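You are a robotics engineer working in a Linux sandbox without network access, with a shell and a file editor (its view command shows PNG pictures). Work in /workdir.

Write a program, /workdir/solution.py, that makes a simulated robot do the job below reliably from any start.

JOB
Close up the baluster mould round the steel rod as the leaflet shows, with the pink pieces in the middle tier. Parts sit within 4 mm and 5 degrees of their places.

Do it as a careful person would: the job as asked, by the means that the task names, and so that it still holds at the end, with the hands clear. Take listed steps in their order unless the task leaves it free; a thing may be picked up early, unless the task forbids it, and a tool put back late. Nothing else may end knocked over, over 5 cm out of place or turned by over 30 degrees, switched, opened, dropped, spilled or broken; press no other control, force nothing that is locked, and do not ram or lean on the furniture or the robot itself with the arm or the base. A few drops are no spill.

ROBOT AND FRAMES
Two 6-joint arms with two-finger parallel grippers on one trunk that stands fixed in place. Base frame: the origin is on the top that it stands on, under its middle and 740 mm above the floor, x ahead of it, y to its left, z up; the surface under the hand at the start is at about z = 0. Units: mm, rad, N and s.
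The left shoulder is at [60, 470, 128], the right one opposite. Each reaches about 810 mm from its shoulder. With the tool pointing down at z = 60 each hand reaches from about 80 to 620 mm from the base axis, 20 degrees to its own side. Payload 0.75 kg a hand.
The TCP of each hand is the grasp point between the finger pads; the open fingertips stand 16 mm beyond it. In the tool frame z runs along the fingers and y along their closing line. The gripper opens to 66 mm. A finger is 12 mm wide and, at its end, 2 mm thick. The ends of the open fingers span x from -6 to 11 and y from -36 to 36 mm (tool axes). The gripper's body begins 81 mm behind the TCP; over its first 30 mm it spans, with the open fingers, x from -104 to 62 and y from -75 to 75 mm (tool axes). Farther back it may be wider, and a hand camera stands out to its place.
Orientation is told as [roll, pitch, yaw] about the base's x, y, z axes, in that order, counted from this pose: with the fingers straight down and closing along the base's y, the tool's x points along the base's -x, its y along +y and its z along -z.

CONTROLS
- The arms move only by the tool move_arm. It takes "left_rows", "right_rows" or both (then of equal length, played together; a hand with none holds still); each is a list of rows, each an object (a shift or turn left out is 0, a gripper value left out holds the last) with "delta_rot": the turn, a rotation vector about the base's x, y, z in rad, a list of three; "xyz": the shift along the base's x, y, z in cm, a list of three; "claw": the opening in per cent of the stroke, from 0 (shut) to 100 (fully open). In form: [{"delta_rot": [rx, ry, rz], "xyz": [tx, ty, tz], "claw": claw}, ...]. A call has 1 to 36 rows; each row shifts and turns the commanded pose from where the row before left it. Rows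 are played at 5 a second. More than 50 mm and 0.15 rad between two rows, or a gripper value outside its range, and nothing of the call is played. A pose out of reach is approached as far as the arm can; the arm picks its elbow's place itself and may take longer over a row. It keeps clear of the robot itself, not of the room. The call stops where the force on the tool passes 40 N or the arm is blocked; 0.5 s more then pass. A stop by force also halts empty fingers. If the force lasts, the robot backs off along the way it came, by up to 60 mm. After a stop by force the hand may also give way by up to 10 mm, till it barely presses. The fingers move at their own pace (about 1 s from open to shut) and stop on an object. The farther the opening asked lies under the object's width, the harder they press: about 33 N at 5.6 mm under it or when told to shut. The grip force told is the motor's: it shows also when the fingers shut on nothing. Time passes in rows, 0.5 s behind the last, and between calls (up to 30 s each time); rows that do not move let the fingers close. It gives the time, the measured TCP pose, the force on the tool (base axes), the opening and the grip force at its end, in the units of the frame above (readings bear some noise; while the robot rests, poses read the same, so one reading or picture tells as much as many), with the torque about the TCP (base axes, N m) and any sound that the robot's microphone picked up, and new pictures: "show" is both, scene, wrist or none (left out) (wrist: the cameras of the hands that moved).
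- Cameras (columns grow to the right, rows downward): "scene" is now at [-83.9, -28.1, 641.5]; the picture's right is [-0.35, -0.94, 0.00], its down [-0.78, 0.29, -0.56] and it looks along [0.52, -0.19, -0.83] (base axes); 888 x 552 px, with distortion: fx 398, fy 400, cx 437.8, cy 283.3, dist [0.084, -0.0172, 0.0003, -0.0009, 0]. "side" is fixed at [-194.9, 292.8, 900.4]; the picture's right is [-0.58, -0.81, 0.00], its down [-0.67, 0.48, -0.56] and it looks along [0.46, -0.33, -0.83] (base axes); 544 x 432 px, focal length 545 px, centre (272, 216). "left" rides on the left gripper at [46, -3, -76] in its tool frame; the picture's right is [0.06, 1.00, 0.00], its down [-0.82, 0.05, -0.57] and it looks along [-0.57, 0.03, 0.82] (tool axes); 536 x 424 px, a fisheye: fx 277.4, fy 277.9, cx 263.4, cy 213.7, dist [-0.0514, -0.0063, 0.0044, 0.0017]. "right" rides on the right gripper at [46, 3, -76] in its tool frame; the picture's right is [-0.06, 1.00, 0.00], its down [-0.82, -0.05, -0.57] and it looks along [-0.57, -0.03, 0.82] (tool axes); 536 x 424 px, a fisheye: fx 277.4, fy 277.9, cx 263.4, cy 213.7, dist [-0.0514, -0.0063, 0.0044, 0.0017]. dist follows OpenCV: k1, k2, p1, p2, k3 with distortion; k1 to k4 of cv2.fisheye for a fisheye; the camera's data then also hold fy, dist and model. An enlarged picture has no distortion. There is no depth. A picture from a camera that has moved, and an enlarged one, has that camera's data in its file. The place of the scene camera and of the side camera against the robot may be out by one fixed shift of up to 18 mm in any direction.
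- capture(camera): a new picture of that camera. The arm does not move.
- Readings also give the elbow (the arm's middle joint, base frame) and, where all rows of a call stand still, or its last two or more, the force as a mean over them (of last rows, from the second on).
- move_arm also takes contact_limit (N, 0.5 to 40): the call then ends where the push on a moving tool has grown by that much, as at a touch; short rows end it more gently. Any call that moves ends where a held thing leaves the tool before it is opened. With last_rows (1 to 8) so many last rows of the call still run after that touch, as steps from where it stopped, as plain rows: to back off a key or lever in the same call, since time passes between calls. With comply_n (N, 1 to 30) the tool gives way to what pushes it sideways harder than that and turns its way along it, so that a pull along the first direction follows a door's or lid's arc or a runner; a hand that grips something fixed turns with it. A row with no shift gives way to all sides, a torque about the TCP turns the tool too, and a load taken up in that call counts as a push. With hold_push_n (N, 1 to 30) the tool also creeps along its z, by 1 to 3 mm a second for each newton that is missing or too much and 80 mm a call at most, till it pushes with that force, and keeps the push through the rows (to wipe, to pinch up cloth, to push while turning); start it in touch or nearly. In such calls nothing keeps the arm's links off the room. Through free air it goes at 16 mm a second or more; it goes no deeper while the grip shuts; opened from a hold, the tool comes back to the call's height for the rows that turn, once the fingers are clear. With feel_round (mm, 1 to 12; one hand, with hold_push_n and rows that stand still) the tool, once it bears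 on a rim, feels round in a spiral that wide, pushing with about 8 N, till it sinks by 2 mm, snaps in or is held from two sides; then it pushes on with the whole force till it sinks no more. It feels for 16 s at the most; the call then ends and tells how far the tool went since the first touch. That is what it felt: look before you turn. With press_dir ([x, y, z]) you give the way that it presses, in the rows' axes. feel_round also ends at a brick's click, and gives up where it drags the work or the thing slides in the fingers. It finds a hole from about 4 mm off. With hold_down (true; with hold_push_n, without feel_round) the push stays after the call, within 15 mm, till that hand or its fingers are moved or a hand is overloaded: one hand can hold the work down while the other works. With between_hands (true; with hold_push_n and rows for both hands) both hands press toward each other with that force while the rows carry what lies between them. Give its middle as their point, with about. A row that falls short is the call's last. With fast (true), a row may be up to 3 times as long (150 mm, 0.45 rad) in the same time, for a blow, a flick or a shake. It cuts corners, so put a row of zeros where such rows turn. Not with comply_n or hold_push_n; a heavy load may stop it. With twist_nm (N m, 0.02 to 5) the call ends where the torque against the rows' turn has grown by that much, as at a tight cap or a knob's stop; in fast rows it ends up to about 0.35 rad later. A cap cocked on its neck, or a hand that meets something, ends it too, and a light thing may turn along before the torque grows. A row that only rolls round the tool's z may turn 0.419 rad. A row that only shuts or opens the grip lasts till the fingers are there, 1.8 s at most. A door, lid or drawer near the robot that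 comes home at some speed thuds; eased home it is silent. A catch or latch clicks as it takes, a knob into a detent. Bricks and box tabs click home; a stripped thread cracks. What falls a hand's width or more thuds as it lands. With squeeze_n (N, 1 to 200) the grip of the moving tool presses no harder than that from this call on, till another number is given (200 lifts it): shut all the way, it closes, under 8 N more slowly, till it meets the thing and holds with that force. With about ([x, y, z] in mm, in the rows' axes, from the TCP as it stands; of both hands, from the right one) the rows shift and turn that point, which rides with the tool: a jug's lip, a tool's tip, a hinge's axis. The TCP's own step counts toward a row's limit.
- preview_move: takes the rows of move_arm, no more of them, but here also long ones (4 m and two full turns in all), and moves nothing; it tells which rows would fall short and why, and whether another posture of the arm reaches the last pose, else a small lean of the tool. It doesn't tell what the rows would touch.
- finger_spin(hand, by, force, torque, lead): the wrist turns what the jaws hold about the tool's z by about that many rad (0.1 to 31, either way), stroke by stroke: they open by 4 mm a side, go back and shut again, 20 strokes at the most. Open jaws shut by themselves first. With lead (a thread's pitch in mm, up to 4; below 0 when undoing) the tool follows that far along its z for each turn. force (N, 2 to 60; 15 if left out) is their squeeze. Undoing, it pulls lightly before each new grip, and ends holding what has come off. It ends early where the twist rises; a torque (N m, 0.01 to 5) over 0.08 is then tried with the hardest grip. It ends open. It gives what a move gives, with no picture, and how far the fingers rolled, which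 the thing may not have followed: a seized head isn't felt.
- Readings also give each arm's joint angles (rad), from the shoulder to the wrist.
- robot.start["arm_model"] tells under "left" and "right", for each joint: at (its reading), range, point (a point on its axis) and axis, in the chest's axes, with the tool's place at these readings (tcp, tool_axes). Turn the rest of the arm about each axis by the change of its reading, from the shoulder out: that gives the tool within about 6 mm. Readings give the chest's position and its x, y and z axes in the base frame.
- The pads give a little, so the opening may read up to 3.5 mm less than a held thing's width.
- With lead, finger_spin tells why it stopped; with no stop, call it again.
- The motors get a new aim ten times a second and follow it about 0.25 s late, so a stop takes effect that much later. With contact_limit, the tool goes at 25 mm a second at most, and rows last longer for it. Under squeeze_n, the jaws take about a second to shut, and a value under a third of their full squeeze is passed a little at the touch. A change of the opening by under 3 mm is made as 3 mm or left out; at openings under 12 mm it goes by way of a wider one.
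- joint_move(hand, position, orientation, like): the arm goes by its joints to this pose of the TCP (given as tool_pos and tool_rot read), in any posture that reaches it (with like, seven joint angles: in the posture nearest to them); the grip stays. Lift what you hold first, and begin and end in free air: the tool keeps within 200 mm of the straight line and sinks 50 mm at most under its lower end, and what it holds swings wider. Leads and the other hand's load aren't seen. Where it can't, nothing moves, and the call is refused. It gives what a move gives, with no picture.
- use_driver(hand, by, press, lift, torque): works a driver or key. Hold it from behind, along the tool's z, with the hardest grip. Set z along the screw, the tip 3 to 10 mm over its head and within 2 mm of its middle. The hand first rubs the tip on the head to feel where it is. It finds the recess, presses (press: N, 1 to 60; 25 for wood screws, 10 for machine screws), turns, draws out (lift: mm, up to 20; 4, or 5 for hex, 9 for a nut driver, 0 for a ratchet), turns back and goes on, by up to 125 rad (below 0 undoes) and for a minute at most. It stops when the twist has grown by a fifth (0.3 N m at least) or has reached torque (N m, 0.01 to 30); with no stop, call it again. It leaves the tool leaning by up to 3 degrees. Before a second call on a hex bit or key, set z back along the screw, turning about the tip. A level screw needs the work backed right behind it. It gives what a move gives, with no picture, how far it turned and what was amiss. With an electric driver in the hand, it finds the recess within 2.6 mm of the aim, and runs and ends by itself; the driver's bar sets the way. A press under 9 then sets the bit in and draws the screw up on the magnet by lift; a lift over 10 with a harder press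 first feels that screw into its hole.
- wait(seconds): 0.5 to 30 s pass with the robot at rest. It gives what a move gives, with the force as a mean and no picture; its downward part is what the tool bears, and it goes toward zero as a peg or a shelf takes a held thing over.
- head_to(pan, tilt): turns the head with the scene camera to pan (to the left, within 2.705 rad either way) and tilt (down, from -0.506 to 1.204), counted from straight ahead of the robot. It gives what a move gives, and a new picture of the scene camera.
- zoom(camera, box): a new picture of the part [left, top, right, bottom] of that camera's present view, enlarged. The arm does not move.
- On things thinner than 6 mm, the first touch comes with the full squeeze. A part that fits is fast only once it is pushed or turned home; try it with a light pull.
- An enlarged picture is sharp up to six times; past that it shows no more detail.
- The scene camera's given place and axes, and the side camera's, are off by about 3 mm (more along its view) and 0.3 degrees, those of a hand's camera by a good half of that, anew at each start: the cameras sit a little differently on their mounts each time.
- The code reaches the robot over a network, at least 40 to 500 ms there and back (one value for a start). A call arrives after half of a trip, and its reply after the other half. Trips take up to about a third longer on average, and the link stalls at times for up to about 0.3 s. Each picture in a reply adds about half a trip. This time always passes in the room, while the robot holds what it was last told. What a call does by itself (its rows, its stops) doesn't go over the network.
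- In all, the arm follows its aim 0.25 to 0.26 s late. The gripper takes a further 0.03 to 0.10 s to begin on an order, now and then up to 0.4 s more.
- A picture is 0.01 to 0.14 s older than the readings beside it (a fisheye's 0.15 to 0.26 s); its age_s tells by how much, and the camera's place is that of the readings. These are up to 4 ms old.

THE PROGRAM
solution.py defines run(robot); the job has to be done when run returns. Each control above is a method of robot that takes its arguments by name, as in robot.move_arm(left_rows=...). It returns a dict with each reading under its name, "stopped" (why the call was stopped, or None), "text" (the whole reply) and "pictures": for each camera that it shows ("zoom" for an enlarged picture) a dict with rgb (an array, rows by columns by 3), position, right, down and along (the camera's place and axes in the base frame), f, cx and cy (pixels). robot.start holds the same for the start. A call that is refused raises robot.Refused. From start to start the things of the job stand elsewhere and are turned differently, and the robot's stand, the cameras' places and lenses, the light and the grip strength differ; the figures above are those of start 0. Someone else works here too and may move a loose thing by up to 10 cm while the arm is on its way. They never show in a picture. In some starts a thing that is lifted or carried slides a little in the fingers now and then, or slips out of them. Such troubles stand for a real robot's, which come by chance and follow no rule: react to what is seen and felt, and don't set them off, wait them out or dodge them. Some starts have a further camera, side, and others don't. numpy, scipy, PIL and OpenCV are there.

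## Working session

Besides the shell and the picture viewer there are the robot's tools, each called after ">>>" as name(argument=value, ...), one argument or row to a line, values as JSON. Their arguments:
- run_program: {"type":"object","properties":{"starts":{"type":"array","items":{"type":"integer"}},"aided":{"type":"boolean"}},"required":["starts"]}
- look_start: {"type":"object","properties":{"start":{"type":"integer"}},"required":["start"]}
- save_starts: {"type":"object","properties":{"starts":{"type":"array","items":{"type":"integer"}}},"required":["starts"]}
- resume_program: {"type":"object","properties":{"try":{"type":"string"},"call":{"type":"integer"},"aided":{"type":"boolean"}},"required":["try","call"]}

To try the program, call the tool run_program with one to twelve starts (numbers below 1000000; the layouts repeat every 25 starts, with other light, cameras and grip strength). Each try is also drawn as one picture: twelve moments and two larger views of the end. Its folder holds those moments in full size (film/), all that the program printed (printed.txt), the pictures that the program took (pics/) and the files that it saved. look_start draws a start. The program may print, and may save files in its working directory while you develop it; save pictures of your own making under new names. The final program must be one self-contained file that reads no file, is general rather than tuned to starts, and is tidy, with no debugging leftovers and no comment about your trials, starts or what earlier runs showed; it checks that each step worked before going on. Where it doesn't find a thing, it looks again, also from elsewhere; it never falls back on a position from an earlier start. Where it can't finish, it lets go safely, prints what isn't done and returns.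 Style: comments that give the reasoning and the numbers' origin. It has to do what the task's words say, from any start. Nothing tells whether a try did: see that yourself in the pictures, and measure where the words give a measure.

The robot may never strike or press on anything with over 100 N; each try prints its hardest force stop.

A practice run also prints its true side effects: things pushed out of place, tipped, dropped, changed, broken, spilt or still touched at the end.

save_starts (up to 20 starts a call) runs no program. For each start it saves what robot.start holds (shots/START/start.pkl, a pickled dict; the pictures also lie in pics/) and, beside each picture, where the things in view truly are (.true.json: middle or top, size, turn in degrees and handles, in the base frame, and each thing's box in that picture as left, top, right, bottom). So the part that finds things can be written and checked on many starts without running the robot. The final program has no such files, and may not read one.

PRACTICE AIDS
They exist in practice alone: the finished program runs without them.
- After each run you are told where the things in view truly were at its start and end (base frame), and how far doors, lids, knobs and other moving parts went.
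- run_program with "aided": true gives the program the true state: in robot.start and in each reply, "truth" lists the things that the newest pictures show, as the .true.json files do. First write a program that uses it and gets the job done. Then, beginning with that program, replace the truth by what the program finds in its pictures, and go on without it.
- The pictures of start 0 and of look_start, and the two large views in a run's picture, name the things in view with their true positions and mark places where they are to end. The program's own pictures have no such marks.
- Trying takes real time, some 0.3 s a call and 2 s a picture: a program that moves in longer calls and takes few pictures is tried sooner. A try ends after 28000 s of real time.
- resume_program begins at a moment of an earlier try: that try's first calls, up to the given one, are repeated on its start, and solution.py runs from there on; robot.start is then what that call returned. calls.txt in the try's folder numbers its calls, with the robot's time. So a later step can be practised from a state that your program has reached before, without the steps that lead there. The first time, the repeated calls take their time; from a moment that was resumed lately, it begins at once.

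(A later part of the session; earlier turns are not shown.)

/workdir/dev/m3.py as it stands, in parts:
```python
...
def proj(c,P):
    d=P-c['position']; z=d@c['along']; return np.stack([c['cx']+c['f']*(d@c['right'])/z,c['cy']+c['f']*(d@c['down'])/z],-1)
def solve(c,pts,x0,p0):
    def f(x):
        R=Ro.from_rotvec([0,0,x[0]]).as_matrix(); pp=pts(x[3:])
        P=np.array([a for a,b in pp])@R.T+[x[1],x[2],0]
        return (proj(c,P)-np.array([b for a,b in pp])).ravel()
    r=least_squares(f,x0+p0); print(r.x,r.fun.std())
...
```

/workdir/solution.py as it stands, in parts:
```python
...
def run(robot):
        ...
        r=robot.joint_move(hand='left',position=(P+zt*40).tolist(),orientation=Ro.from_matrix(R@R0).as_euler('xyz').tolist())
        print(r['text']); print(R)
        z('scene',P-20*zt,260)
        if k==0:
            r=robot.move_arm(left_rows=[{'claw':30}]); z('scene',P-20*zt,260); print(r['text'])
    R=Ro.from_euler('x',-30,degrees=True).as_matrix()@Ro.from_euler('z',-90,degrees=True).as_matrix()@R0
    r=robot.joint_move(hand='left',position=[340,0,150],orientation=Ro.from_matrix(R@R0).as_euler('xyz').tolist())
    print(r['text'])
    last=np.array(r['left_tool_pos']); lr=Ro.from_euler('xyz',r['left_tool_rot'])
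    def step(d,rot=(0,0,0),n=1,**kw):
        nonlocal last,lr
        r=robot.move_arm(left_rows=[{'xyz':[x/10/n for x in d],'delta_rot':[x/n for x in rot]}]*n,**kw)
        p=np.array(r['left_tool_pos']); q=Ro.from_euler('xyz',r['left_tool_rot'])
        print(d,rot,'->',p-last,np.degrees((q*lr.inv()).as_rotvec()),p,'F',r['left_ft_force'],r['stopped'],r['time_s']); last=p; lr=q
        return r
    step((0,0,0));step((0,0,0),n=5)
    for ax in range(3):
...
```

```bash
cd /workdir; cat > dev/a_base.py <<'E'
import cv2
import numpy as np
from scipy.spatial.transform import Rotation

UP = np.array([0.0, 0.0, 1.0])


# ----------------------------------------------------------------------------- poses
def rot(vector):
    return Rotation.from_rotvec(np.asarray(vector, float)).as_matrix()


def rotvec(matrix):
    return Rotation.from_matrix(matrix).as_rotvec()


def pose(position=(0, 0, 0), rotation=None):
    T = np.eye(4)
    T[:3, 3] = position
    if rotation is not None:
        T[:3, :3] = rotation
    return T


def flat(x, y, z, yaw):
    return pose((x, y, z), rot(UP * yaw))


def inv(T):
    return pose(-T[:3, :3].T @ T[:3, 3], T[:3, :3].T)


def apply(T, points):
    return np.asarray(points, float) @ T[:3, :3].T + T[:3, 3]


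def shifted(T, shift):
    return pose(T[:3, 3] + shift, T[:3, :3])


def nudged(T, step, about):
    """T shifted by step[:3] and turned by step[3:] round the point `about`, in the outer frame."""
    R = rot(step[3:])
    return pose(about + R @ (T[:3, 3] - about) + step[:3], R @ T[:3, :3])


def between(A, B):
    """The shift and the turn that take pose A to pose B."""
    return np.r_[B[:3, 3] - A[:3, 3], rotvec(B[:3, :3] @ A[:3, :3].T)]


def blend(A, B, share):
    return nudged(A, between(A, B) * share, A[:3, 3])


def yaw_of(T):
    return np.arctan2(T[1, 0], T[0, 0])


def tilt_of(T):
    return np.degrees(np.arccos(np.clip(T[2, 2], -1, 1)))


def wrap(angle, period=2 * np.pi):
    return (angle + period / 2) % period - period / 2


def norm(vector):
    return float(np.linalg.norm(vector))


E
cat > dev/b_shapes.py <<'E'
# ----------------------------------------------------------------------------- shapes
def ring(radius, z, start=0.0, end=2 * np.pi):
    angle = np.linspace(start, end, 40)
    return np.c_[radius * np.cos(angle), radius * np.sin(angle), np.full(40, z)]


def outline(corners, z):
    """The sides of a closed polygon at height z."""
    points = [(x, y, z) for x, y in corners]
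    return list(zip(points, points[1:] + points[:1]))


def oblong(a, b):
    return [(a, b), (-a, b), (-a, -b), (a, -b)]


def prism(corners, low, high):
    return outline(corners, low) + outline(corners, high) + [((x, y, low), (x, y, high)) for x, y in corners]


def in_box(P, a, b, low, high):
    return (abs(P[..., 0]) < a) & (abs(P[..., 1]) < b) & (P[..., 2] > low) & (P[..., 2] < high)


def radius_of(P):
    return np.hypot(P[..., 0], P[..., 1])


class Shape:
    """A part as the cameras see it: points on its sharp edges and a test for what is solid.

    `cones` lists round walls as (r_low, z_low, r_high, z_high): their outline depends on the view.
    """

    def __init__(self, colour, lines, solid, cones=(), pitch=2.5):
        self.colour, self.solid, self.cones = colour, solid, cones
        points, tangents = [], []
        for line in lines:
            line = np.asarray(line, float)
            steps = np.diff(line, axis=0)
            run = np.r_[0, np.cumsum(np.linalg.norm(steps, axis=1))]
            count = max(1, int(run[-1] / pitch))
            at = (np.arange(count) + 0.5) * run[-1] / count
            points.append(np.stack([np.interp(at, run, line[:, k]) for k in range(3)], 1))
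            tangents.append(steps[np.searchsorted(run, at) - 1])
        self.points = np.concatenate(points)
        self.tangents = np.concatenate(tangents)
        self.tangents /= np.linalg.norm(self.tangents, axis=1, keepdims=True)
        self.middle = (self.points.min(0) + self.points.max(0)) / 2
        self.reach = np.linalg.norm(self.points - self.middle, axis=1).max()

    def edges(self, eye):
        """Edge points and their directions for a camera at `eye`, all in the part's frame."""
        points, tangents = [self.points], [self.tangents]
        for r0, z0, r1, z1 in self.cones:
            # A ray grazes a cone where the wall's normal is square to it.
            grazing = (r0 + (r1 - r0) / (z1 - z0) * (eye[2] - z0)) / max(radius_of(eye), 1e-6)
            if abs(grazing) < 1:
                for side in (1, -1):
                    angle = np.arctan2(eye[1], eye[0]) + side * np.arccos(grazing)
                    out = np.array([np.cos(angle), np.sin(angle), 0])
                    low, run = out * r0 + UP * z0, out * (r1 - r0) + UP * (z1 - z0)
                    share = np.arange(1, norm(run), 2.0) / norm(run)
                    points.append(low + share[:, None] * run)
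                    tangents.append(np.tile(run / norm(run), (len(share), 1)))
        return np.concatenate(points), np.concatenate(tangents)


def half_shape(colour, waist, a=50, b=44, sa=46, sb=40, h=8, H=50, ch=1.5, mouth=26, lip=3):
    """Half a tier. Origin: the cavity's axis at the foot; the parting face is y = 0, the back at +y."""
    def cavity(z):
        return mouth + (waist - mouth) * np.sin(np.pi * np.clip((z - lip) / (H - 2 * lip), 0, 1))

    def open_outline(x, y, z):
        return [((x, 0, z), (x, y, z)), ((x, y, z), (-x, y, z)), ((-x, y, z), (-x, 0, z))]

    lines = []
    for face, edge, shoulder in ((0, ch, h), (H, H - ch, H - h)):
        lines += open_outline(sa - ch, sb - ch, face) + open_outline(sa, sb, edge)
        lines += open_outline(sa, sb, shoulder) + open_outline(a, b, shoulder) + [ring(mouth, face, 0, np.pi)]
        for s in (1, -1):
            lines += [((s * mouth, 0, face), (s * (sa - ch), 0, face)), ((s * sa, 0, shoulder), (s * a, 0, shoulder))]
            lines += [((s * sa, y, edge), (s * sa, y, shoulder)) for y in (0, sb)]
    z = np.linspace(lip, H - lip, 23)
    for s in (1, -1):
        lines += [((s * a, y, h), (s * a, y, H - h)) for y in (0, b)] + [np.c_[s * cavity(z), 0 * z, z]]

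    def solid(P):
        inset = np.clip(abs(P[..., 2] - H / 2) - (H / 2 - ch), 0, None)
        block = in_box(P, a, b, h, H - h) | in_box(P, sa - inset, sb - inset, 0, H)
        return block & (P[..., 1] > 0) & (radius_of(P) > cavity(P[..., 2]))

    return Shape(colour, lines, solid)


def lugged_outline(a, b, L, w):
    side = [(a, -b), (a, -w), (L, -w), (L, w), (a, w), (a, b)]
    return side + [(-x, -y) for x, y in side]


def frame_shape(a=57, b=51, L=82, w=11, H=15, pa=47, pb=41):
    def solid(P):
        return (in_box(P, a, b, 0, H) | in_box(P, L, w, 0, H)) & ~in_box(P, pa, pb, -1, H + 1)

    return Shape("blue", prism(lugged_outline(a, b, L, w), 0, H) + prism(oblong(pa, pb), 0, H), solid)


def plate_shape(a=57, b=51, L=82, w=11, H=20, hole=16, recess=8):
    def solid(P):
        body = (in_box(P, a, b, 0, H) | in_box(P, L, w, 0, H)) & (radius_of(P) > hole)
        return body & ~in_box(P, 47, 41, -1, recess)

    return Shape("green", prism(lugged_outline(a, b, L, w), 0, H) + [ring(hole, H), ring(hole, recess)], solid)


def base_shape(a=66, b=60, low=6, H=36, pa=47, pb=41, floor=28, hole=4.7):
    def solid(P):
        return in_box(P, a, b, 0, H) & ~in_box(P, pa, pb, floor, H + 1)

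    return Shape("yellow", prism(oblong(a, b), low, H) + prism(oblong(pa, pb), floor, H) + [ring(hole, floor)], solid)


def spout_shape(top=26, H=38, foot=23, neck=10, inner=23, bore=12, ledge=14, plug=15):
    def solid(P):
        r, z = radius_of(P), P[..., 2]
        outer = np.where(z > neck, foot + (top - foot) * (z - neck) / (H - neck), plug)
        return (z > 0) & (z < H) & (r < outer) & (r > np.where(z > ledge, outer - (top - inner), bore))

    lines = [ring(top, H), ring(inner, H), ring(foot, neck), ring(bore, ledge), ring(plug, 0)]
    return Shape("orange", lines, solid, cones=[(foot, neck, top, H)], pitch=2)


def rod_shape(r=4, H=190):
    def solid(P):
        return (radius_of(P) < r - 0.1) & (P[..., 2] > 0) & (P[..., 2] < H)

    return Shape("steel", [ring(r, 0), ring(r, H)], solid, cones=[(r, 0, r, H)], pitch=1)


def holder_shape(a=30, H=36):
    return Shape("brown", prism(oblong(a, a), 0, H), lambda P: in_box(P, a, a, 0, H))


E
cat > dev/c_vision.py <<'E'
# ----------------------------------------------------------------------------- pictures
class View:
    """One picture and its camera. `frame` moves the camera's told place into the frame worked in."""

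    def __init__(self, picture, frame=np.eye(4)):
        axes = np.stack([picture[k] for k in ("right", "down", "along")], 1)
        self.T = frame @ pose(picture["position"], Rotation.from_matrix(axes).as_matrix())
        self.eye = self.T[:3, 3]
        self.focal = np.array([picture["f"], picture.get("fy", picture["f"])])
        self.centre = np.array([picture["cx"], picture["cy"]]) - 0.5  # pixel centres count from 0
        self.dist = np.asarray(picture.get("dist", np.zeros(5)), float)
        self.fisheye = picture.get("model") == "fisheye"
        self.rgb = np.ascontiguousarray(picture["rgb"][..., :3])
        self.size = np.array(self.rgb.shape[1::-1])
        self.smooth = cv2.GaussianBlur(self.rgb.astype(np.float32), (0, 0), 0.8)

    def project(self, points):
        q = (points - self.eye) @ self.T[:3, :3]
        k = self.dist
        if self.fisheye:
            r = np.maximum(radius_of(q), 1e-9)
            t = np.arctan2(r, q[..., 2])
            s = np.minimum(t * t, 2.0)
            xy = q[..., :2] * (t * (1 + s * (k[0] + s * (k[1] + s * (k[2] + s * k[3])))) / r)[..., None]
        else:
            xy = q[..., :2] / np.maximum(q[..., 2:], 1.0)
            x, y = xy[..., 0], xy[..., 1]
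            s = np.minimum(x * x + y * y, 3.0)
            skew = np.stack([2 * k[2] * x * y + k[3] * (s + 2 * x * x), 2 * k[3] * x * y + k[2] * (s + 2 * y * y)], -1)
            xy = xy * (1 + s * (k[0] + s * (k[1] + s * k[4])))[..., None] + skew
        return xy * self.focal + self.centre

    def shows(self, pixels, margin=4):
        inside = np.all((pixels > margin) & (pixels < self.size - 1 - margin), -1)
        if self.fisheye:  # the lens draws a circle as wide as the picture
            inside &= np.linalg.norm(pixels - self.centre, axis=-1) < self.size[0] / 2 - margin
        return inside

    def scale(self, point):
        """Pixels a millimetre at this point."""
        return self.focal[0] / norm(point - self.eye)


def sample(image, pixels):
    grid = pixels.reshape(len(pixels), -1, 2).astype(np.float32)
    values = cv2.remap(image, grid[..., 0], grid[..., 1], cv2.INTER_LINEAR, borderMode=cv2.BORDER_REPLICATE)
    return values.reshape(pixels.shape[:-1] + image.shape[2:])


RAY_STEPS = np.r_[0.6, 1.2, 2, 3, np.arange(4.5, 30, 1.5), np.arange(30, 130, 3.0), np.arange(130, 320, 5.0)]


def unhidden(points, eye, bodies):
    """Which points no body, given as (shape, pose), hides from the eye."""
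    rays = eye - points
    length = np.linalg.norm(rays, axis=1, keepdims=True)
    path = points[:, None] + rays[:, None] * np.minimum(RAY_STEPS / length, 0.85)[..., None]
    free = np.ones(len(points), bool)
    for shape, T in bodies:
        local = apply(inv(T), path)
        near = np.sum((local - shape.middle) ** 2, -1) < (shape.reach + 1) ** 2
        hit = np.zeros(near.shape, bool)
        hit[near] = shape.solid(local[near])
        free &= ~hit.any(1)
    return free


class Edges:
    """The edges of a part that one view can see, with how they move in the picture when the part does."""

    def __init__(self, view, shape, T, others, about):
        points, tangents = shape.edges(apply(inv(T), view.eye))
        world = apply(T, points)
        keep = view.shows(view.project(world))
        keep[keep] = unhidden(world[keep], view.eye, [(shape, T)] + list(others))
        world, tangents = world[keep], tangents[keep] @ T[:3, :3].T
        along = view.project(world + 0.5 * tangents) - view.project(world - 0.5 * tangents)
        length = np.linalg.norm(along, axis=1)
        clear = length > 0.25 * view.scale(about)  # an edge seen end on tells nothing
        self.view, self.local, world = view, points[keep][clear], world[clear]
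        self.pixels = view.project(world)
        self.along = along[clear] / length[clear, None]
        self.normal = self.along @ np.array([[0.0, 1.0], [-1.0, 0.0]])
        shift = np.stack([view.project(world + 0.5 * e) - view.project(world - 0.5 * e) for e in np.eye(3)], -1)
        self.motion = np.concatenate([shift, np.cross((world - about)[:, None], shift)], -1)
        self.across = np.einsum("nk,nkj->nj", self.normal, self.motion)

    def peaks(self, span):
        """Colour steps within `span` pixels across each edge point: their offsets, and weights from 0 to 1."""
        offsets = np.arange(-span - 2, span + 3, dtype=float)
        grid = (self.pixels[:, None, None] + offsets[:, None, None] * self.normal[:, None, None]
                + np.array([-3, -1.5, 0, 1.5, 3])[:, None] * self.along[:, None, None])
        profile = sample(self.view.smooth, grid).mean(2)
        slope = np.linalg.norm(profile[:, 2:] - profile[:, :-2], axis=-1)
        before, here, after = slope[:, :-2], slope[:, 1:-1], slope[:, 2:]
        top = (here > before) & (here >= after)
        fine = 0.5 * (before - after) / np.minimum(before - 2 * here + after, -1e-6)
        # Grain and the table's streaks give steps of up to about 6 grey levels.
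        return offsets[2:-2] + np.where(top, fine, 0), np.where(top, here ** 4 / (here ** 4 + 8.0 ** 4), 0)


class Fit:
    """A part's pose, the share of its visible edges that the pictures bear out, and their number."""

    def __init__(self, T, support, count):
        self.T, self.support, self.count = T, support, count


def spread(shift, turn_degrees):
    """How far a guess may be off along and about x, y, z (one sigma)."""
    return np.maximum(np.r_[np.broadcast_to(shift, 3), np.radians(np.broadcast_to(turn_degrees, 3))], 1e-5)


def refine(views, shape, guess, sigma, others=(), start=None, widths=(3.0, 2.0, 1.4, 1.0)):
    """Pull the part's edges onto the nearest colour steps, with the guess as a soft anchor."""
    T = guess if start is None else start
    anchor = apply(guess, shape.middle)
    support = count = 0
    for width in widths:
        about = apply(T, shape.middle)
        seen = [e for e in (Edges(v, shape, T, others, about) for v in views) if len(e.pixels)]
        if not seen:
            return Fit(T, 0.0, 0)
        offsets, strength = map(np.concatenate, zip(*[e.peaks(int(3 * width) + 1) for e in seen]))
        J = np.concatenate([e.across for e in seen])
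        drift = np.r_[about - anchor, between(guess, T)[3:]]
        step = np.zeros(6)
        for _ in range(8):
            miss = offsets - (J @ step)[:, None]
            likely = strength * np.exp(-0.5 * (miss / width) ** 2)
            best = likely.argmax(1)[:, None]
            miss, likely = np.take_along_axis(miss, best, 1)[:, 0], np.take_along_axis(likely, best, 1)[:, 0]
            # Points on one edge share their error, so each counts as if it were 1.5 pixels off.
            weight = likely / 1.5 ** 2
            H = J.T @ (J * weight[:, None]) + np.diag(sigma ** -2.0)
            step += np.linalg.solve(H, J.T @ (weight * miss) - (drift + step) / sigma ** 2)
        T = nudged(T, step, about)
        support, count = float(likely.mean()), len(likely)
    return Fit(T, support, count)


E
cat > dev/tools.py <<'E'
import sys,json,glob,time
from PIL import Image
for f in sorted(glob.glob('/workdir/dev/[a-z]_*.py')): exec(compile(open(f).read(),f,'exec'))
np.set_printoptions(precision=2,suppress=True,linewidth=200)
def load(path):
    c=json.load(open(path+'.json')); c={k:(np.array(v) if isinstance(v,list) else v) for k,v in c.items()}
    c['rgb']=np.array(Image.open(path+'.png').convert('RGB')); return c
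def draw(view,items,others=(),k=1,gamma=1.0):
    im=(255*(view.rgb/255.)**gamma).astype(np.uint8)
    im=cv2.resize(im,None,fx=k,fy=k,interpolation=cv2.INTER_CUBIC)
    for shape,T in items:
        e=Edges(view,shape,T,[o for o in list(others)+list(items) if o[1] is not T],apply(T,shape.middle))
        if not len(e.pixels): continue
        off,st=e.peaks(4); ok=(st*np.exp(-.5*off**2)).max(1)>0.4
        for p,o in zip(e.pixels,ok): cv2.circle(im,tuple(np.round(((p+.5)*k-.5)*16).astype(int)),16,(0,255,0) if o else (255,0,0),-1,cv2.LINE_AA,4)
    return im
def sheet(ims,path,cols=2,scale=1):
    h=max(i.shape[0] for i in ims); w=max(i.shape[1] for i in ims); rows=(len(ims)+cols-1)//cols
    o=np.zeros((h*rows,w*cols,3),np.uint8)
    for k,i in enumerate(ims): o[h*(k//cols):h*(k//cols)+i.shape[0],w*(k%cols):w*(k%cols)+i.shape[1]]=i
    if scale!=1: o=cv2.resize(o,None,fx=scale,fy=scale,interpolation=cv2.INTER_AREA)
    Image.fromarray(o).save(path)
def ps(T): return f"{T[:3,3]} rot{np.degrees(Rotation.from_matrix(T[:3,:3]).as_euler('ZYX')[::-1])}"
E
cat > dev/m4.py <<'E'
exec(open('/workdir/dev/tools.py').read())
import inspect
fs=sorted(glob.glob('runs/003_start4/pics/*zoom.png'))
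tr=eval(open('runs/002_start4/printed.txt').read().split('\n')[20]) if 0 else [eval(l) for l in open('runs/002_start4/printed.txt') if l.startswith('[{')][0]
tr=[t for t in tr if t['name'] not in('leaflet','rod holder','drying plaster roundel')]
mk={'white':lambda **k:half_shape('white',**{'waist':17,**k}),'pink':lambda **k:half_shape('pink',**{'waist':34,**k}),'blue':frame_shape,'green':plate_shape,'pouring':spout_shape,'steel':rod_shape,'base':base_shape}
tr.append({'name':'base','centre':[321,0,0],'yaw':-90})
obs=[]
for i,t in enumerate(tr):
    n=t['name'].split()[0]; T=flat(*t['centre'][:2],6 if n=='steel' else 0,np.radians(t['yaw']))
    if n in('white','pink'): T=T@pose((0,-22,0))
    for j in (0,1):
        v=View(load(fs[2*i+j][:-4]),pose((2.7,12.4,0)))
        t0=time.time(); f=refine([v],mk[n](),T,spread((3,3,2),(.3,.3,1)),widths=(10,7,5,3,2,1.4,1))
        print(n,j,between(T,f.T)*[1,1,1,57,57,57],round(f.support,2),f.count,round(time.time()-t0,2))
        obs.append((n,v,f.T))
import pickle; pickle.dump([(n,fs[k][:-4],T) for k,(n,v,T) in enumerate(obs)],open('v/obs.pkl','wb'))
sheet([draw(v,[(mk[n](),T)]) for n,v,T in [obs[k] for k in (8,18,20,22)]],'v/a.png')
E
python3 dev/m4.py
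```

```text
steel 0 [-0.39  0.7   0.02 -0.05 -0.03  0.  ] 0.66 189 0.03
steel 1 [-3.79  2.07 -0.57  0.05  0.06 -0.  ] 0.58 229 0.03
white 0 [-0.06 -0.09  0.02  0.05 -0.36  0.61] 0.8 393 0.06
white 1 [-2.18  4.1   0.56  0.11 -0.15  0.55] 0.88 397 0.06
white 0 [-0.76  0.94  0.95  0.09 -0.12  0.44] 0.77 444 0.06
white 1 [-3.05  3.96  1.84  0.09 -0.03  0.32] 0.86 455 0.07
blue 0 [ 1.51 -0.01 -1.88  0.05 -0.32  0.52] 0.84 543 0.07
blue 1 [-1.22  5.55 -1.26 -0.05 -0.21  0.33] 0.38 554 0.08
pink 0 [ 0.1   0.57 -0.46 -0.02 -0.19 -0.27] 0.81 390 0.07
pink 1 [-1.8   5.01  0.52  0.1  -0.2  -0.31] 0.85 393 0.06
pink 0 [-0.77  0.76  1.82  0.06 -0.17  0.59] 0.87 399 0.07
pink 1 [-2.66  4.22  1.57  0.09 -0.06  0.52] 0.89 476 0.07
blue 0 [ 1.7  -0.79 -2.01  0.05 -0.29  0.04] 0.8 542 0.07
blue 1 [-0.17  6.03 -3.21  0.2  -0.14 -0.09] 0.88 557 0.07
white 0 [ 0.05  0.87  0.54  0.01 -0.19  0.29] 0.77 369 0.06
white 1 [-2.41  4.11  1.49  0.12 -0.03  0.25] 0.92 351 0.06
white 0 [-0.67  1.58  0.67  0.06 -0.1   0.33] 0.88 429 0.07
white 1 [-2.66  5.22  1.44  0.13 -0.06  0.25] 0.93 422 0.07
green 0 [ 3.19  0.1  -1.45  0.03 -0.05  0.29] 0.83 417 0.06
green 1 [-0.15  5.79 -0.95  0.16  0.11  0.46] 0.55 412 0.06
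pouring 0 [ 0.76  1.36  0.79 -0.   -0.04  0.04] 0.91 236 0.04
pouring 1 [-1.49  5.16  0.85 -0.01  0.03  0.01] 0.46 238 0.04
base 0 [ 0.13  0.5   0.05 -0.04 -0.14  0.12] 0.76 528 0.07
base 1 [-0.48  8.17 -1.64 -0.05 -0.31 -0.09] 0.55 552 0.07
```

View /workdir/v/a.png

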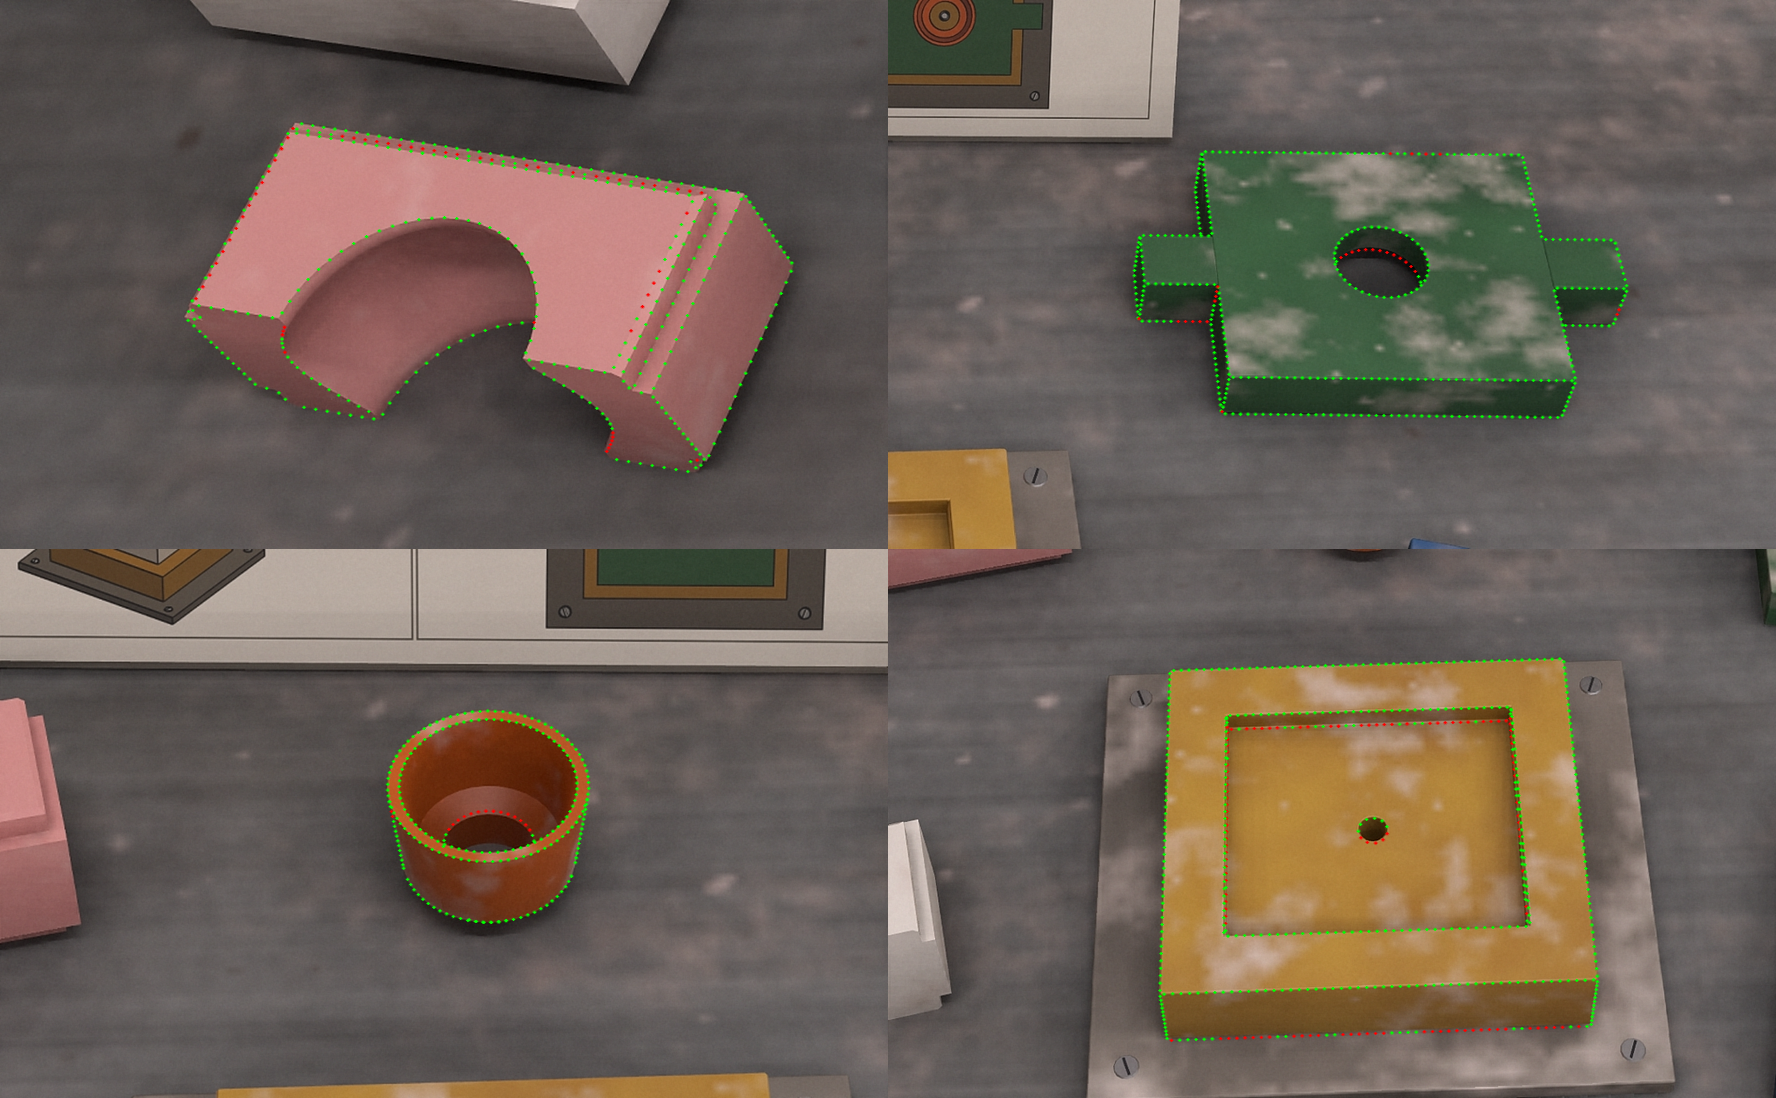

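```bash
cd /workdir; cat > dev/d_kin.py <<'E'
# ----------------------------------------------------------------------------- arms
FINGERS_DOWN = np.diag([-1.0, 1.0, -1.0])


class Chain:
    """An arm's kinematics, from the model in robot.start."""

    def __init__(self, start, side):
        model = start["arm_model"][side]
        chest = pose(start["chest position"], np.array(start["chest axes"]).T)
        self.live = np.linalg.norm(model["axis"], axis=1) > 0.5  # the third of the seven joints is a dummy
        self.axes = np.array(model["axis"])[self.live] @ chest[:3, :3].T
        self.axes /= np.linalg.norm(self.axes, axis=1, keepdims=True)
        self.points = apply(chest, np.array(model["point"])[self.live])
        self.zero = np.array(model["at"])[self.live]
        self.limits = np.array(model["range"])[self.live]
        self.tool = chest @ pose(model["tcp"], Rotation.from_matrix(np.array(model["tool_axes"]).T).as_matrix())

    def forward(self, q):
        """The tool's pose, its Jacobian and the joints' places."""
        turns = Rotation.from_rotvec(self.axes * (q - self.zero)[:, None]).as_matrix()
        T, axes, points = np.eye(4), [], []
        for axis, point, R in zip(self.axes, self.points, turns):
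            axes.append(T[:3, :3] @ axis)
            points.append(apply(T, point))
            T = T @ pose(point - R @ point, R)
        T, axes, points = T @ self.tool, np.array(axes), np.array(points)
        return T, np.r_[np.cross(axes, T[:3, 3] - points).T, axes.T], points

    def inverse(self, T, q):
        """Joint angles near q for the pose T, or None where the arm can't stretch that far."""
        weight = np.r_[np.ones(3), np.full(3, 200.0)]  # a radian counts as the hand's length
        for _ in range(60):
            now, J, _ = self.forward(q)
            miss, J = between(now, T) * weight, J * weight[:, None]
            if norm(miss) < 0.01:
                return q
            step = np.linalg.solve(J.T @ J + 10 * np.eye(6), J.T @ miss)
            q = q + step * min(1.0, 0.3 / abs(step).max())
        return None


E
cat > dev/x1.py <<'E'
import pickle
def run(robot):
    s=robot.start; log={'start':{k:v for k,v in s.items() if k!='pictures'},'zoom':[],'mv':[]}
    for cam in('scene','side'):
        if cam not in s['pictures']: continue
        v=View(s['pictures'][cam])
        h=cv2.cvtColor(v.rgb,cv2.COLOR_RGB2HSV)
        m=((h[...,0]>12)&(h[...,0]<28)&(h[...,1]>130)).astype(np.uint8)
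        n,l,st,ce=cv2.connectedComponentsWithStats(cv2.morphologyEx(m,cv2.MORPH_CLOSE,np.ones((5,5))))
        for t in s['truth']+[{'name':'base'}]:
            if t['name'] in('leaflet','rod holder','drying plaster roundel','steel rod'): continue
            if cam=='side' and t['name'][:4] in('whit',): continue
            if t['name']=='base': p=ce[1+np.argmax(st[1:,4])]; w=260*v.scale(np.array([300,0,20]))
            else: P=np.array(t['centre']); p=v.project(P); w=(280 if t['size'][0]>120 else 210)*v.scale(P)
            hh=w*v.size[1]/v.size[0]
            try: r=robot.zoom(camera=cam,box=[int(p[0]-w/2),int(p[1]-hh/2),int(p[0]+w/2),int(p[1]+hh/2)])
            except robot.Refused as e: print(e); continue
            log['zoom'].append((t,cam,r['pictures']['zoom']))
    rng=np.random.default_rng(0)
    for side,P,lean in(('left',[300,0,200],-.45),('right',[300,-150,200],.45)):
        ch=Chain(s,side)
        def rd(r): return pose(r[side+'_tool_pos'],Rotation.from_euler('xyz',r[side+'_tool_rot']).as_matrix()@FINGERS_DOWN)
        cmd=rd(s); qc=ch.inverse(cmd,ch.zero); q=qc
        def go(qs):
            nonlocal cmd,qc,q
            rows=[]
            for x in qs:
                T=ch.forward(x)[0]; d=between(cmd,T); cmd=T; rows.append({'xyz':(d[:3]/10).tolist(),'delta_rot':d[3:].tolist()})
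            qc=qs[-1]
            r=robot.move_arm(**{side+'_rows':rows}); q=ch.inverse(rd(r),q)
            log['mv'].append((side,qc,q,{k:v for k,v in r.items() if k not in('pictures','truth')}))
        home=qc
        q1=ch.inverse(pose(P,rot([lean,0,0])@rot([0,0,np.sign(lean)*1.57])@FINGERS_DOWN),qc)
        up=ch.inverse(shifted(cmd,[0,0,60]),qc)
        go(list(np.linspace(qc,up,4)[1:])+list(np.linspace(up,q1,25)[1:]))
        for rep in range(2):
            for sg in(1,-1):
                sv=sg*(np.array([1,1,1,1,1,1]) if rep==0 else np.array([1,-1,1,-1,1,-1]))
                for i in range(12): go([qc+sv*np.array([.003,.005,.004,.005,.005,.005])])
        go(list(np.linspace(qc,up,25)[1:]))
    pickle.dump(log,open('log.pkl','wb'))
E
cat dev/[a-d]_*.py dev/x1.py > solution.py
```

```text
(no output)
```

>>> run_program(
  starts=[8,11,12,5],
  aided=true,
)

```text
start 8: the program ran to its end; ended at 105 s after 118 calls; force stops 0; side effects: none; picture: runs/005_start8/film.png
truly, at the start (base frame, mm): steel rod middle [471.0, 232.0, 101.0], turned -84.0 degrees; white mould piece middle [204.0, 191.0, 25.0], turned -113.0 degrees; white mould piece middle [408.0, 412.0, 25.0], turned 84.0 degrees; blue frame middle [134.0, -58.0, 8.0], turned -85.0 degrees; pink mould piece middle [230.0, 382.0, 25.0], turned -93.0 degrees; pink mould piece middle [442.0, 122.0, 25.0], turned 111.0 degrees; blue frame middle [196.0, -329.0, 8.0], turned 49.0 degrees; white mould piece middle [306.0, 241.0, 25.0], turned -82.0 degrees; white mould piece middle [315.0, 426.0, 25.0], turned 79.0 degrees; green top plate middle [492.0, -169.0, 10.0], turned -101.0 degrees; pouring spout middle [454.0, -388.0, 19.0], turned -28.0 degrees; rod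 holder middle [471.0, 232.0, 18.0], turned -84.0 degrees; leaflet middle [656.0, 157.0, 133.0], turned -91.0 degrees
truly, at the end (base frame, mm): steel rod middle [471.0, 232.0, 101.0], turned -84.0 degrees; white mould piece middle [204.0, 191.0, 25.0], turned -113.0 degrees; white mould piece middle [408.0, 412.0, 25.0], turned 84.0 degrees; blue frame middle [134.0, -58.0, 8.0], turned -85.0 degrees; pink mould piece middle [230.0, 382.0, 25.0], turned -93.0 degrees; pink mould piece middle [442.0, 122.0, 25.0], turned 111.0 degrees; blue frame middle [196.0, -329.0, 8.0], turned 49.0 degrees; white mould piece middle [306.0, 241.0, 25.0], turned -82.0 degrees; white mould piece middle [315.0, 426.0, 25.0], turned 79.0 degrees; green top plate middle [492.0, -169.0, 10.0], turned -101.0 degrees; pouring spout middle [454.0, -388.0, 19.0], turned -28.0 degrees; rod holder middle [471.0, 232.0, 18.0], turned -84.0 degrees; leaflet middle [656.0, 157.0, 133.0], turned -91.0 degrees

start 11: the program crashed; ended at 64 s after 68 calls; force stops 0; side effects: none; picture: runs/005_start11/film.png
truly, at the start (base frame, mm): steel rod middle [541.0, 308.0, 101.0], turned -71.0 degrees; white mould piece middle [178.0, 94.0, 25.0], turned -113.0 degrees; white mould piece middle [408.0, 321.0, 25.0], turned 102.0 degrees; blue frame middle [158.0, -98.0, 8.0], turned -88.0 degrees; pink mould piece middle [148.0, 242.0, 25.0], turned -55.0 degrees; pink mould piece middle [457.0, 196.0, 25.0], turned 117.0 degrees; blue frame middle [233.0, -320.0, 8.0], turned 35.0 degrees; white mould piece middle [307.0, 203.0, 25.0], turned -76.0 degrees; white mould piece middle [313.0, 343.0, 25.0], turned 95.0 degrees; green top plate middle [437.0,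 -191.0, 10.0], turned 107.0 degrees; pouring spout middle [589.0, -347.0, 19.0], turned -180.0 degrees; rod holder middle [541.0, 308.0, 18.0], turned -71.0 degrees; leaflet middle [657.0, 39.0, 133.0], turned -91.0 degrees
truly, at the end (base frame, mm): steel rod middle [541.0, 308.0, 101.0], turned -71.0 degrees; white mould piece middle [178.0, 94.0, 25.0], turned -113.0 degrees; white mould piece middle [408.0, 321.0, 25.0], turned 102.0 degrees; blue frame middle [158.0, -98.0, 8.0], turned -88.0 degrees; pink mould piece middle [148.0, 242.0, 25.0], turned -55.0 degrees; pink mould piece middle [457.0, 196.0, 25.0], turned 117.0 degrees; blue frame middle [233.0, -320.0, 8.0], turned 35.0 degrees; white mould piece middle [307.0, 203.0, 25.0], turned -76.0 degrees; white mould piece middle [313.0, 343.0, 25.0], turned 95.0 degrees; green top plate middle [437.0, -191.0, 10.0], turned 107.0 degrees; pouring spout middle [589.0, -347.0, 19.0], turned -180.0 degrees; rod holder middle [541.0, 308.0, 18.0], turned -71.0 degrees; leaflet middle [657.0, 39.0, 133.0], turned -91.0 degrees
Traceback (most recent call last):
  File "solution.py", line 432, in run
    go(list(np.linspace(qc,up,4)[1:])+list(np.linspace(up,q1,25)[1:]))
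            ~~~~~~~~~~~^^^^^^^^^
TypeError: unsupported operand type(s) for -: 'NoneType' and 'float'

start 12: the program crashed; ended at 49 s after 68 calls; force stops 0; side effects: none; picture: runs/005_start12/film.png
truly, at the start (base frame, mm): steel rod middle [519.0, 301.0, 101.0], turned -57.0 degrees; white mould piece middle [183.0, 202.0, 25.0], turned -80.0 degrees; white mould piece middle [388.0, 396.0, 25.0], turned 86.0 degrees; blue frame middle [237.0, -109.0, 8.0], turned 177.0 degrees; pink mould piece middle [162.0, 327.0, 25.0], turned -59.0 degrees; pink mould piece middle [415.0, 271.0, 25.0], turned 77.0 degrees; blue frame middle [125.0, -277.0, 8.0], turned 35.0 degrees; white mould piece middle [312.0, 234.0, 25.0], turned -106.0 degrees; white mould piece middle [305.0, 399.0, 25.0], turned 90.0 degrees; green top plate middle [423.0, -130.0, 10.0], turned 94.0 degrees; pouring spout middle [550.0, -304.0, 19.0], turned -155.0 degrees; rod holder middle [519.0, 301.0, 18.0], turned -57.0 degrees; leaflet middle [627.0, 14.0, 133.0], turned -86.0 degrees
truly, at the end (base frame, mm): steel rod middle [519.0, 301.0, 101.0], turned -57.0 degrees; white mould piece middle [183.0, 202.0, 25.0], turned -80.0 degrees; white mould piece middle [388.0, 396.0, 25.0], turned 86.0 degrees; blue frame middle [237.0, -109.0, 8.0], turned 177.0 degrees; pink mould piece middle [162.0, 327.0, 25.0], turned -59.0 degrees; pink mould piece middle [415.0, 271.0, 25.0], turned 77.0 degrees; blue frame middle [125.0, -277.0, 8.0], turned 35.0 degrees; white mould piece middle [312.0, 234.0, 25.0], turned -106.0 degrees; white mould piece middle [305.0, 399.0, 25.0], turned 90.0 degrees; green top plate middle [423.0, -130.0, 10.0], turned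 94.0 degrees; pouring spout middle [550.0, -304.0, 19.0], turned -155.0 degrees; leaflet middle [627.0, 14.0, 133.0], turned -86.0 degrees; rod holder middle [519.0, 301.0, 18.0], turned -57.0 degrees
452 is not a number from 0 to 432
Traceback (most recent call last):
  File "solution.py", line 432, in run
    go(list(np.linspace(qc,up,4)[1:])+list(np.linspace(up,q1,25)[1:]))
            ~~~~~~~~~~~^^^^^^^^^
TypeError: unsupported operand type(s) for -: 'NoneType' and 'float'

start 5: the program crashed; ended at 70 s after 68 calls; force stops 0; side effects: none; picture: runs/005_start5/film.png
truly, at the start (base frame, mm): steel rod middle [501.0, 258.0, 101.0], turned -68.0 degrees; white mould piece middle [166.0, 153.0, 25.0], turned -102.0 degrees; white mould piece middle [398.0, 342.0, 25.0], turned 78.0 degrees; blue frame middle [488.0, -39.0, 8.0], turned 89.0 degrees; pink mould piece middle [173.0, 301.0, 25.0], turned -101.0 degrees; pink mould piece middle [449.0, 145.0, 25.0], turned 89.0 degrees; blue frame middle [260.0, -379.0, 8.0], turned -90.0 degrees; white mould piece middle [322.0, 202.0, 25.0], turned -88.0 degrees; white mould piece middle [316.0, 376.0, 25.0], turned 100.0 degrees; green top plate middle [447.0, -276.0, 10.0], turned -31.0 degrees; pouring spout middle [428.0, -415.0, 19.0], turned -145.0 degrees; rod holder middle [501.0, 258.0, 18.0], turned -68.0 degrees; leaflet middle [662.0, 49.0, 133.0], turned -89.0 degrees
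truly, at the end (base frame, mm): steel rod middle [501.0, 258.0, 101.0], turned -68.0 degrees; white mould piece middle [166.0, 153.0, 25.0], turned -102.0 degrees; white mould piece middle [398.0, 342.0, 25.0], turned 78.0 degrees; blue frame middle [488.0, -39.0, 8.0], turned 89.0 degrees; pink mould piece middle [173.0, 301.0, 25.0], turned -101.0 degrees; pink mould piece middle [449.0, 145.0, 25.0], turned 89.0 degrees; blue frame middle [260.0, -379.0, 8.0], turned -90.0 degrees; white mould piece middle [322.0, 202.0, 25.0], turned -88.0 degrees; white mould piece middle [316.0, 376.0, 25.0], turned 100.0 degrees; green top plate middle [447.0, -276.0, 10.0], turned -31.0 degrees; pouring spout middle [428.0, -415.0, 19.0], turned -145.0 degrees; rod holder middle [501.0, 258.0, 18.0], turned -68.0 degrees; leaflet middle [662.0, 49.0, 133.0], turned -89.0 degrees
Traceback (most recent call last):
  File "solution.py", line 432, in run
    go(list(np.linspace(qc,up,4)[1:])+list(np.linspace(up,q1,25)[1:]))
            ~~~~~~~~~~~^^^^^^^^^
TypeError: unsupported operand type(s) for -: 'NoneType' and 'float'
```

```bash
cd /workdir; cat > dev/m5.py <<'E'
exec(open('/workdir/dev/tools.py').read())
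import pickle
for i in range(13):
    s=pickle.load(open(f'shots/{i}/start.pkl','rb')); print(i,s['left_tool_pos'],s['right_tool_pos'],np.round(s['left_tool_rot'],2),np.round(s['right_tool_rot'],2),s['head pan, tilt'],s['arm_model']['right']['at'][3])
L=pickle.load(open('runs/005_start8/log.pkl','rb'))
W,H=1500,900; im=np.full((H,W,3),255,np.uint8)
for si,side in enumerate(('left','right')):
    ch=Chain(L['start'],side); mv=[m for m in L['mv'] if m[0]==side][:-1]
    qc=np.array([m[1] for m in mv]); q=np.array([m[2] for m in mv]); qr=np.array([np.array(m[3][side+'_joint angles'])[ch.live] for m in mv])
    tau=np.array([ch.forward(m[2])[1].T@np.r_[np.array(m[3][side+'_ft_force'])/1000,m[3][side+'_torque']] for m in mv])
    print(side,'q-qr',(q-qr).mean(0)*1e3,(q-qr).std(0)*1e3)
    for j in range(6):
        lag=(qc-q)[:,j]; k=np.polyfit(lag,tau[:,j],1); print(j,'Kp,bias',k,'res',np.std(tau[:,j]-np.polyval(k,lag)).round(3),'lag range',lag.min().round(4),lag.max().round(4))
        x0=si*750+(j%2)*375; y0=(j//2)*300
        cv2.rectangle(im,(x0,y0),(x0+374,y0+299),(0,0,0)); cv2.line(im,(x0,y0+150),(x0+374,y0+150),(180,180,180))
        for dd in(-.01,.01): cv2.line(im,(x0,int(y0+150+dd*6000)),(x0+374,int(y0+150+dd*6000)),(220,220,220))
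        for arr,col in((lag,(255,0,0)),(np.r_[0,np.diff(q[:,j])],(0,0,255))):
            P=np.c_[x0+10+np.arange(len(lag))*7.3,y0+150-arr*6000].astype(np.int32); cv2.polylines(im,[P],False,col,1,cv2.LINE_AA)
        cv2.putText(im,f'{side} {j}',(x0+5,y0+15),0,.5,(0,0,0))
Image.fromarray(im).save('v/a.png')
E
python3 dev/m5.py
```

```text
0 [325.5, 140.0, 236.2] [312.5, -166.7, 236.3] [0.01 0.01 0.  ] [-0.01  0.01  0.  ] [-0.354, 0.977] 1.38213
1 [282.1, 67.9, 270.7] [319.2, -153.5, 278.7] [ 0.01  0.01 -0.  ] [-0.01  0.01  0.  ] [-0.347, 0.977] 1.13499
2 [333.7, 119.1, 235.2] [329.7, -129.5, 235.3] [0.01 0.01 0.  ] [-0.01  0.01  0.  ] [-0.154, 1.031] 1.1788
3 [339.2, 103.2, 235.1] [318.7, -154.8, 236.0] [ 0.01  0.01 -0.  ] [-0.01  0.01  0.  ] [-0.267, 1.011] 1.31842
4 [432.0, 388.7, 236.2] [396.0, -470.3, 204.5] [ 0.    0.01 -0.  ] [-0.    0.01  0.  ] [-0.035, 0.873] 1.72823
5 [344.1, 238.3, 236.9] [350.5, -53.5, 234.1] [0.01 0.   0.  ] [-0.01  0.01  0.  ] [-0.129, 0.908] 0.56776
6 [342.4, 92.2, 234.5] [302.6, -185.1, 275.7] [ 0.01  0.01 -0.  ] [-0.  0.  0.] [-0.347, 0.997] 1.3254
7 [337.7, 108.6, 236.4] [287.6, -206.4, 294.7] [0.01 0.   0.  ] [-0.    0.01  0.  ] [-0.237, 0.962] 1.3556
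8 [320.9, 269.1, 285.9] [395.9, -470.0, 205.4] [0.01 0.01 0.  ] [-0.    0.01  0.  ] [-0.019, 0.977] 1.72805
9 [326.0, 139.8, 236.2] [324.4, -143.4, 256.6] [0.01 0.01 0.  ] [-0.01  0.01  0.  ] [-0.283, 1.124] 1.17496
10 [326.9, 136.7, 235.7] [322.0, -148.5, 236.4] [ 0.01  0.01 -0.  ] [-0.01  0.01  0.  ] [-0.204, 1.014] 1.28229
11 [359.7, 214.2, 236.7] [347.0, -72.2, 234.8] [0.01 0.01 0.  ] [-0.01  0.01  0.  ] [-0.113, 0.955] 0.77248
12 [296.2, 296.3, 303.1] [290.3, -11.7, 234.0] [0.   0.01 0.  ] [-0.01  0.    0.  ] [0.079, 0.984] 0.48258
left q-qr [ 0.16 -0.55  0.64 -0.16 -0.27  0.1 ] [0.6  1.05 1.23 0.89 1.3  1.17]
0 Kp,bias [-196.21    1.22] res 0.542 lag range 0.0013 0.0109
1 Kp,bias [-57.36  -0.35] res 1.494 lag range -0.0379 0.0081
2 Kp,bias [-345.59   -1.31] res 1.928 lag range -0.0147 0.0096
3 Kp,bias [-16.73  -0.31] res 0.177 lag range -0.0236 -0.0076
4 Kp,bias [-199.87   -2.22] res 1.911 lag range -0.0202 0.0001
5 Kp,bias [-9.69  0.11] res 0.047 lag range 0.0034 0.0203
right q-qr [ 0.45 -0.48  0.05 -0.54  0.34  0.55] [0.92 0.63 0.91 1.08 0.99 1.2 ]
0 Kp,bias [-178.96    0.84] res 0.533 lag range 0.001 0.0103
1 Kp,bias [-68.29  -0.19] res 1.119 lag range -0.0279 0.0128
2 Kp,bias [-429.92   -0.96] res 1.416 lag range -0.0109 0.0082
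3 Kp,bias [3.36 0.01] res 0.23 lag range -0.0178 -0.0045
4 Kp,bias [-170.06   -1.07] res 1.533 lag range -0.0143 0.0074
5 Kp,bias [-10.64   0.05] res 0.041 lag range -0.004 0.0136
```

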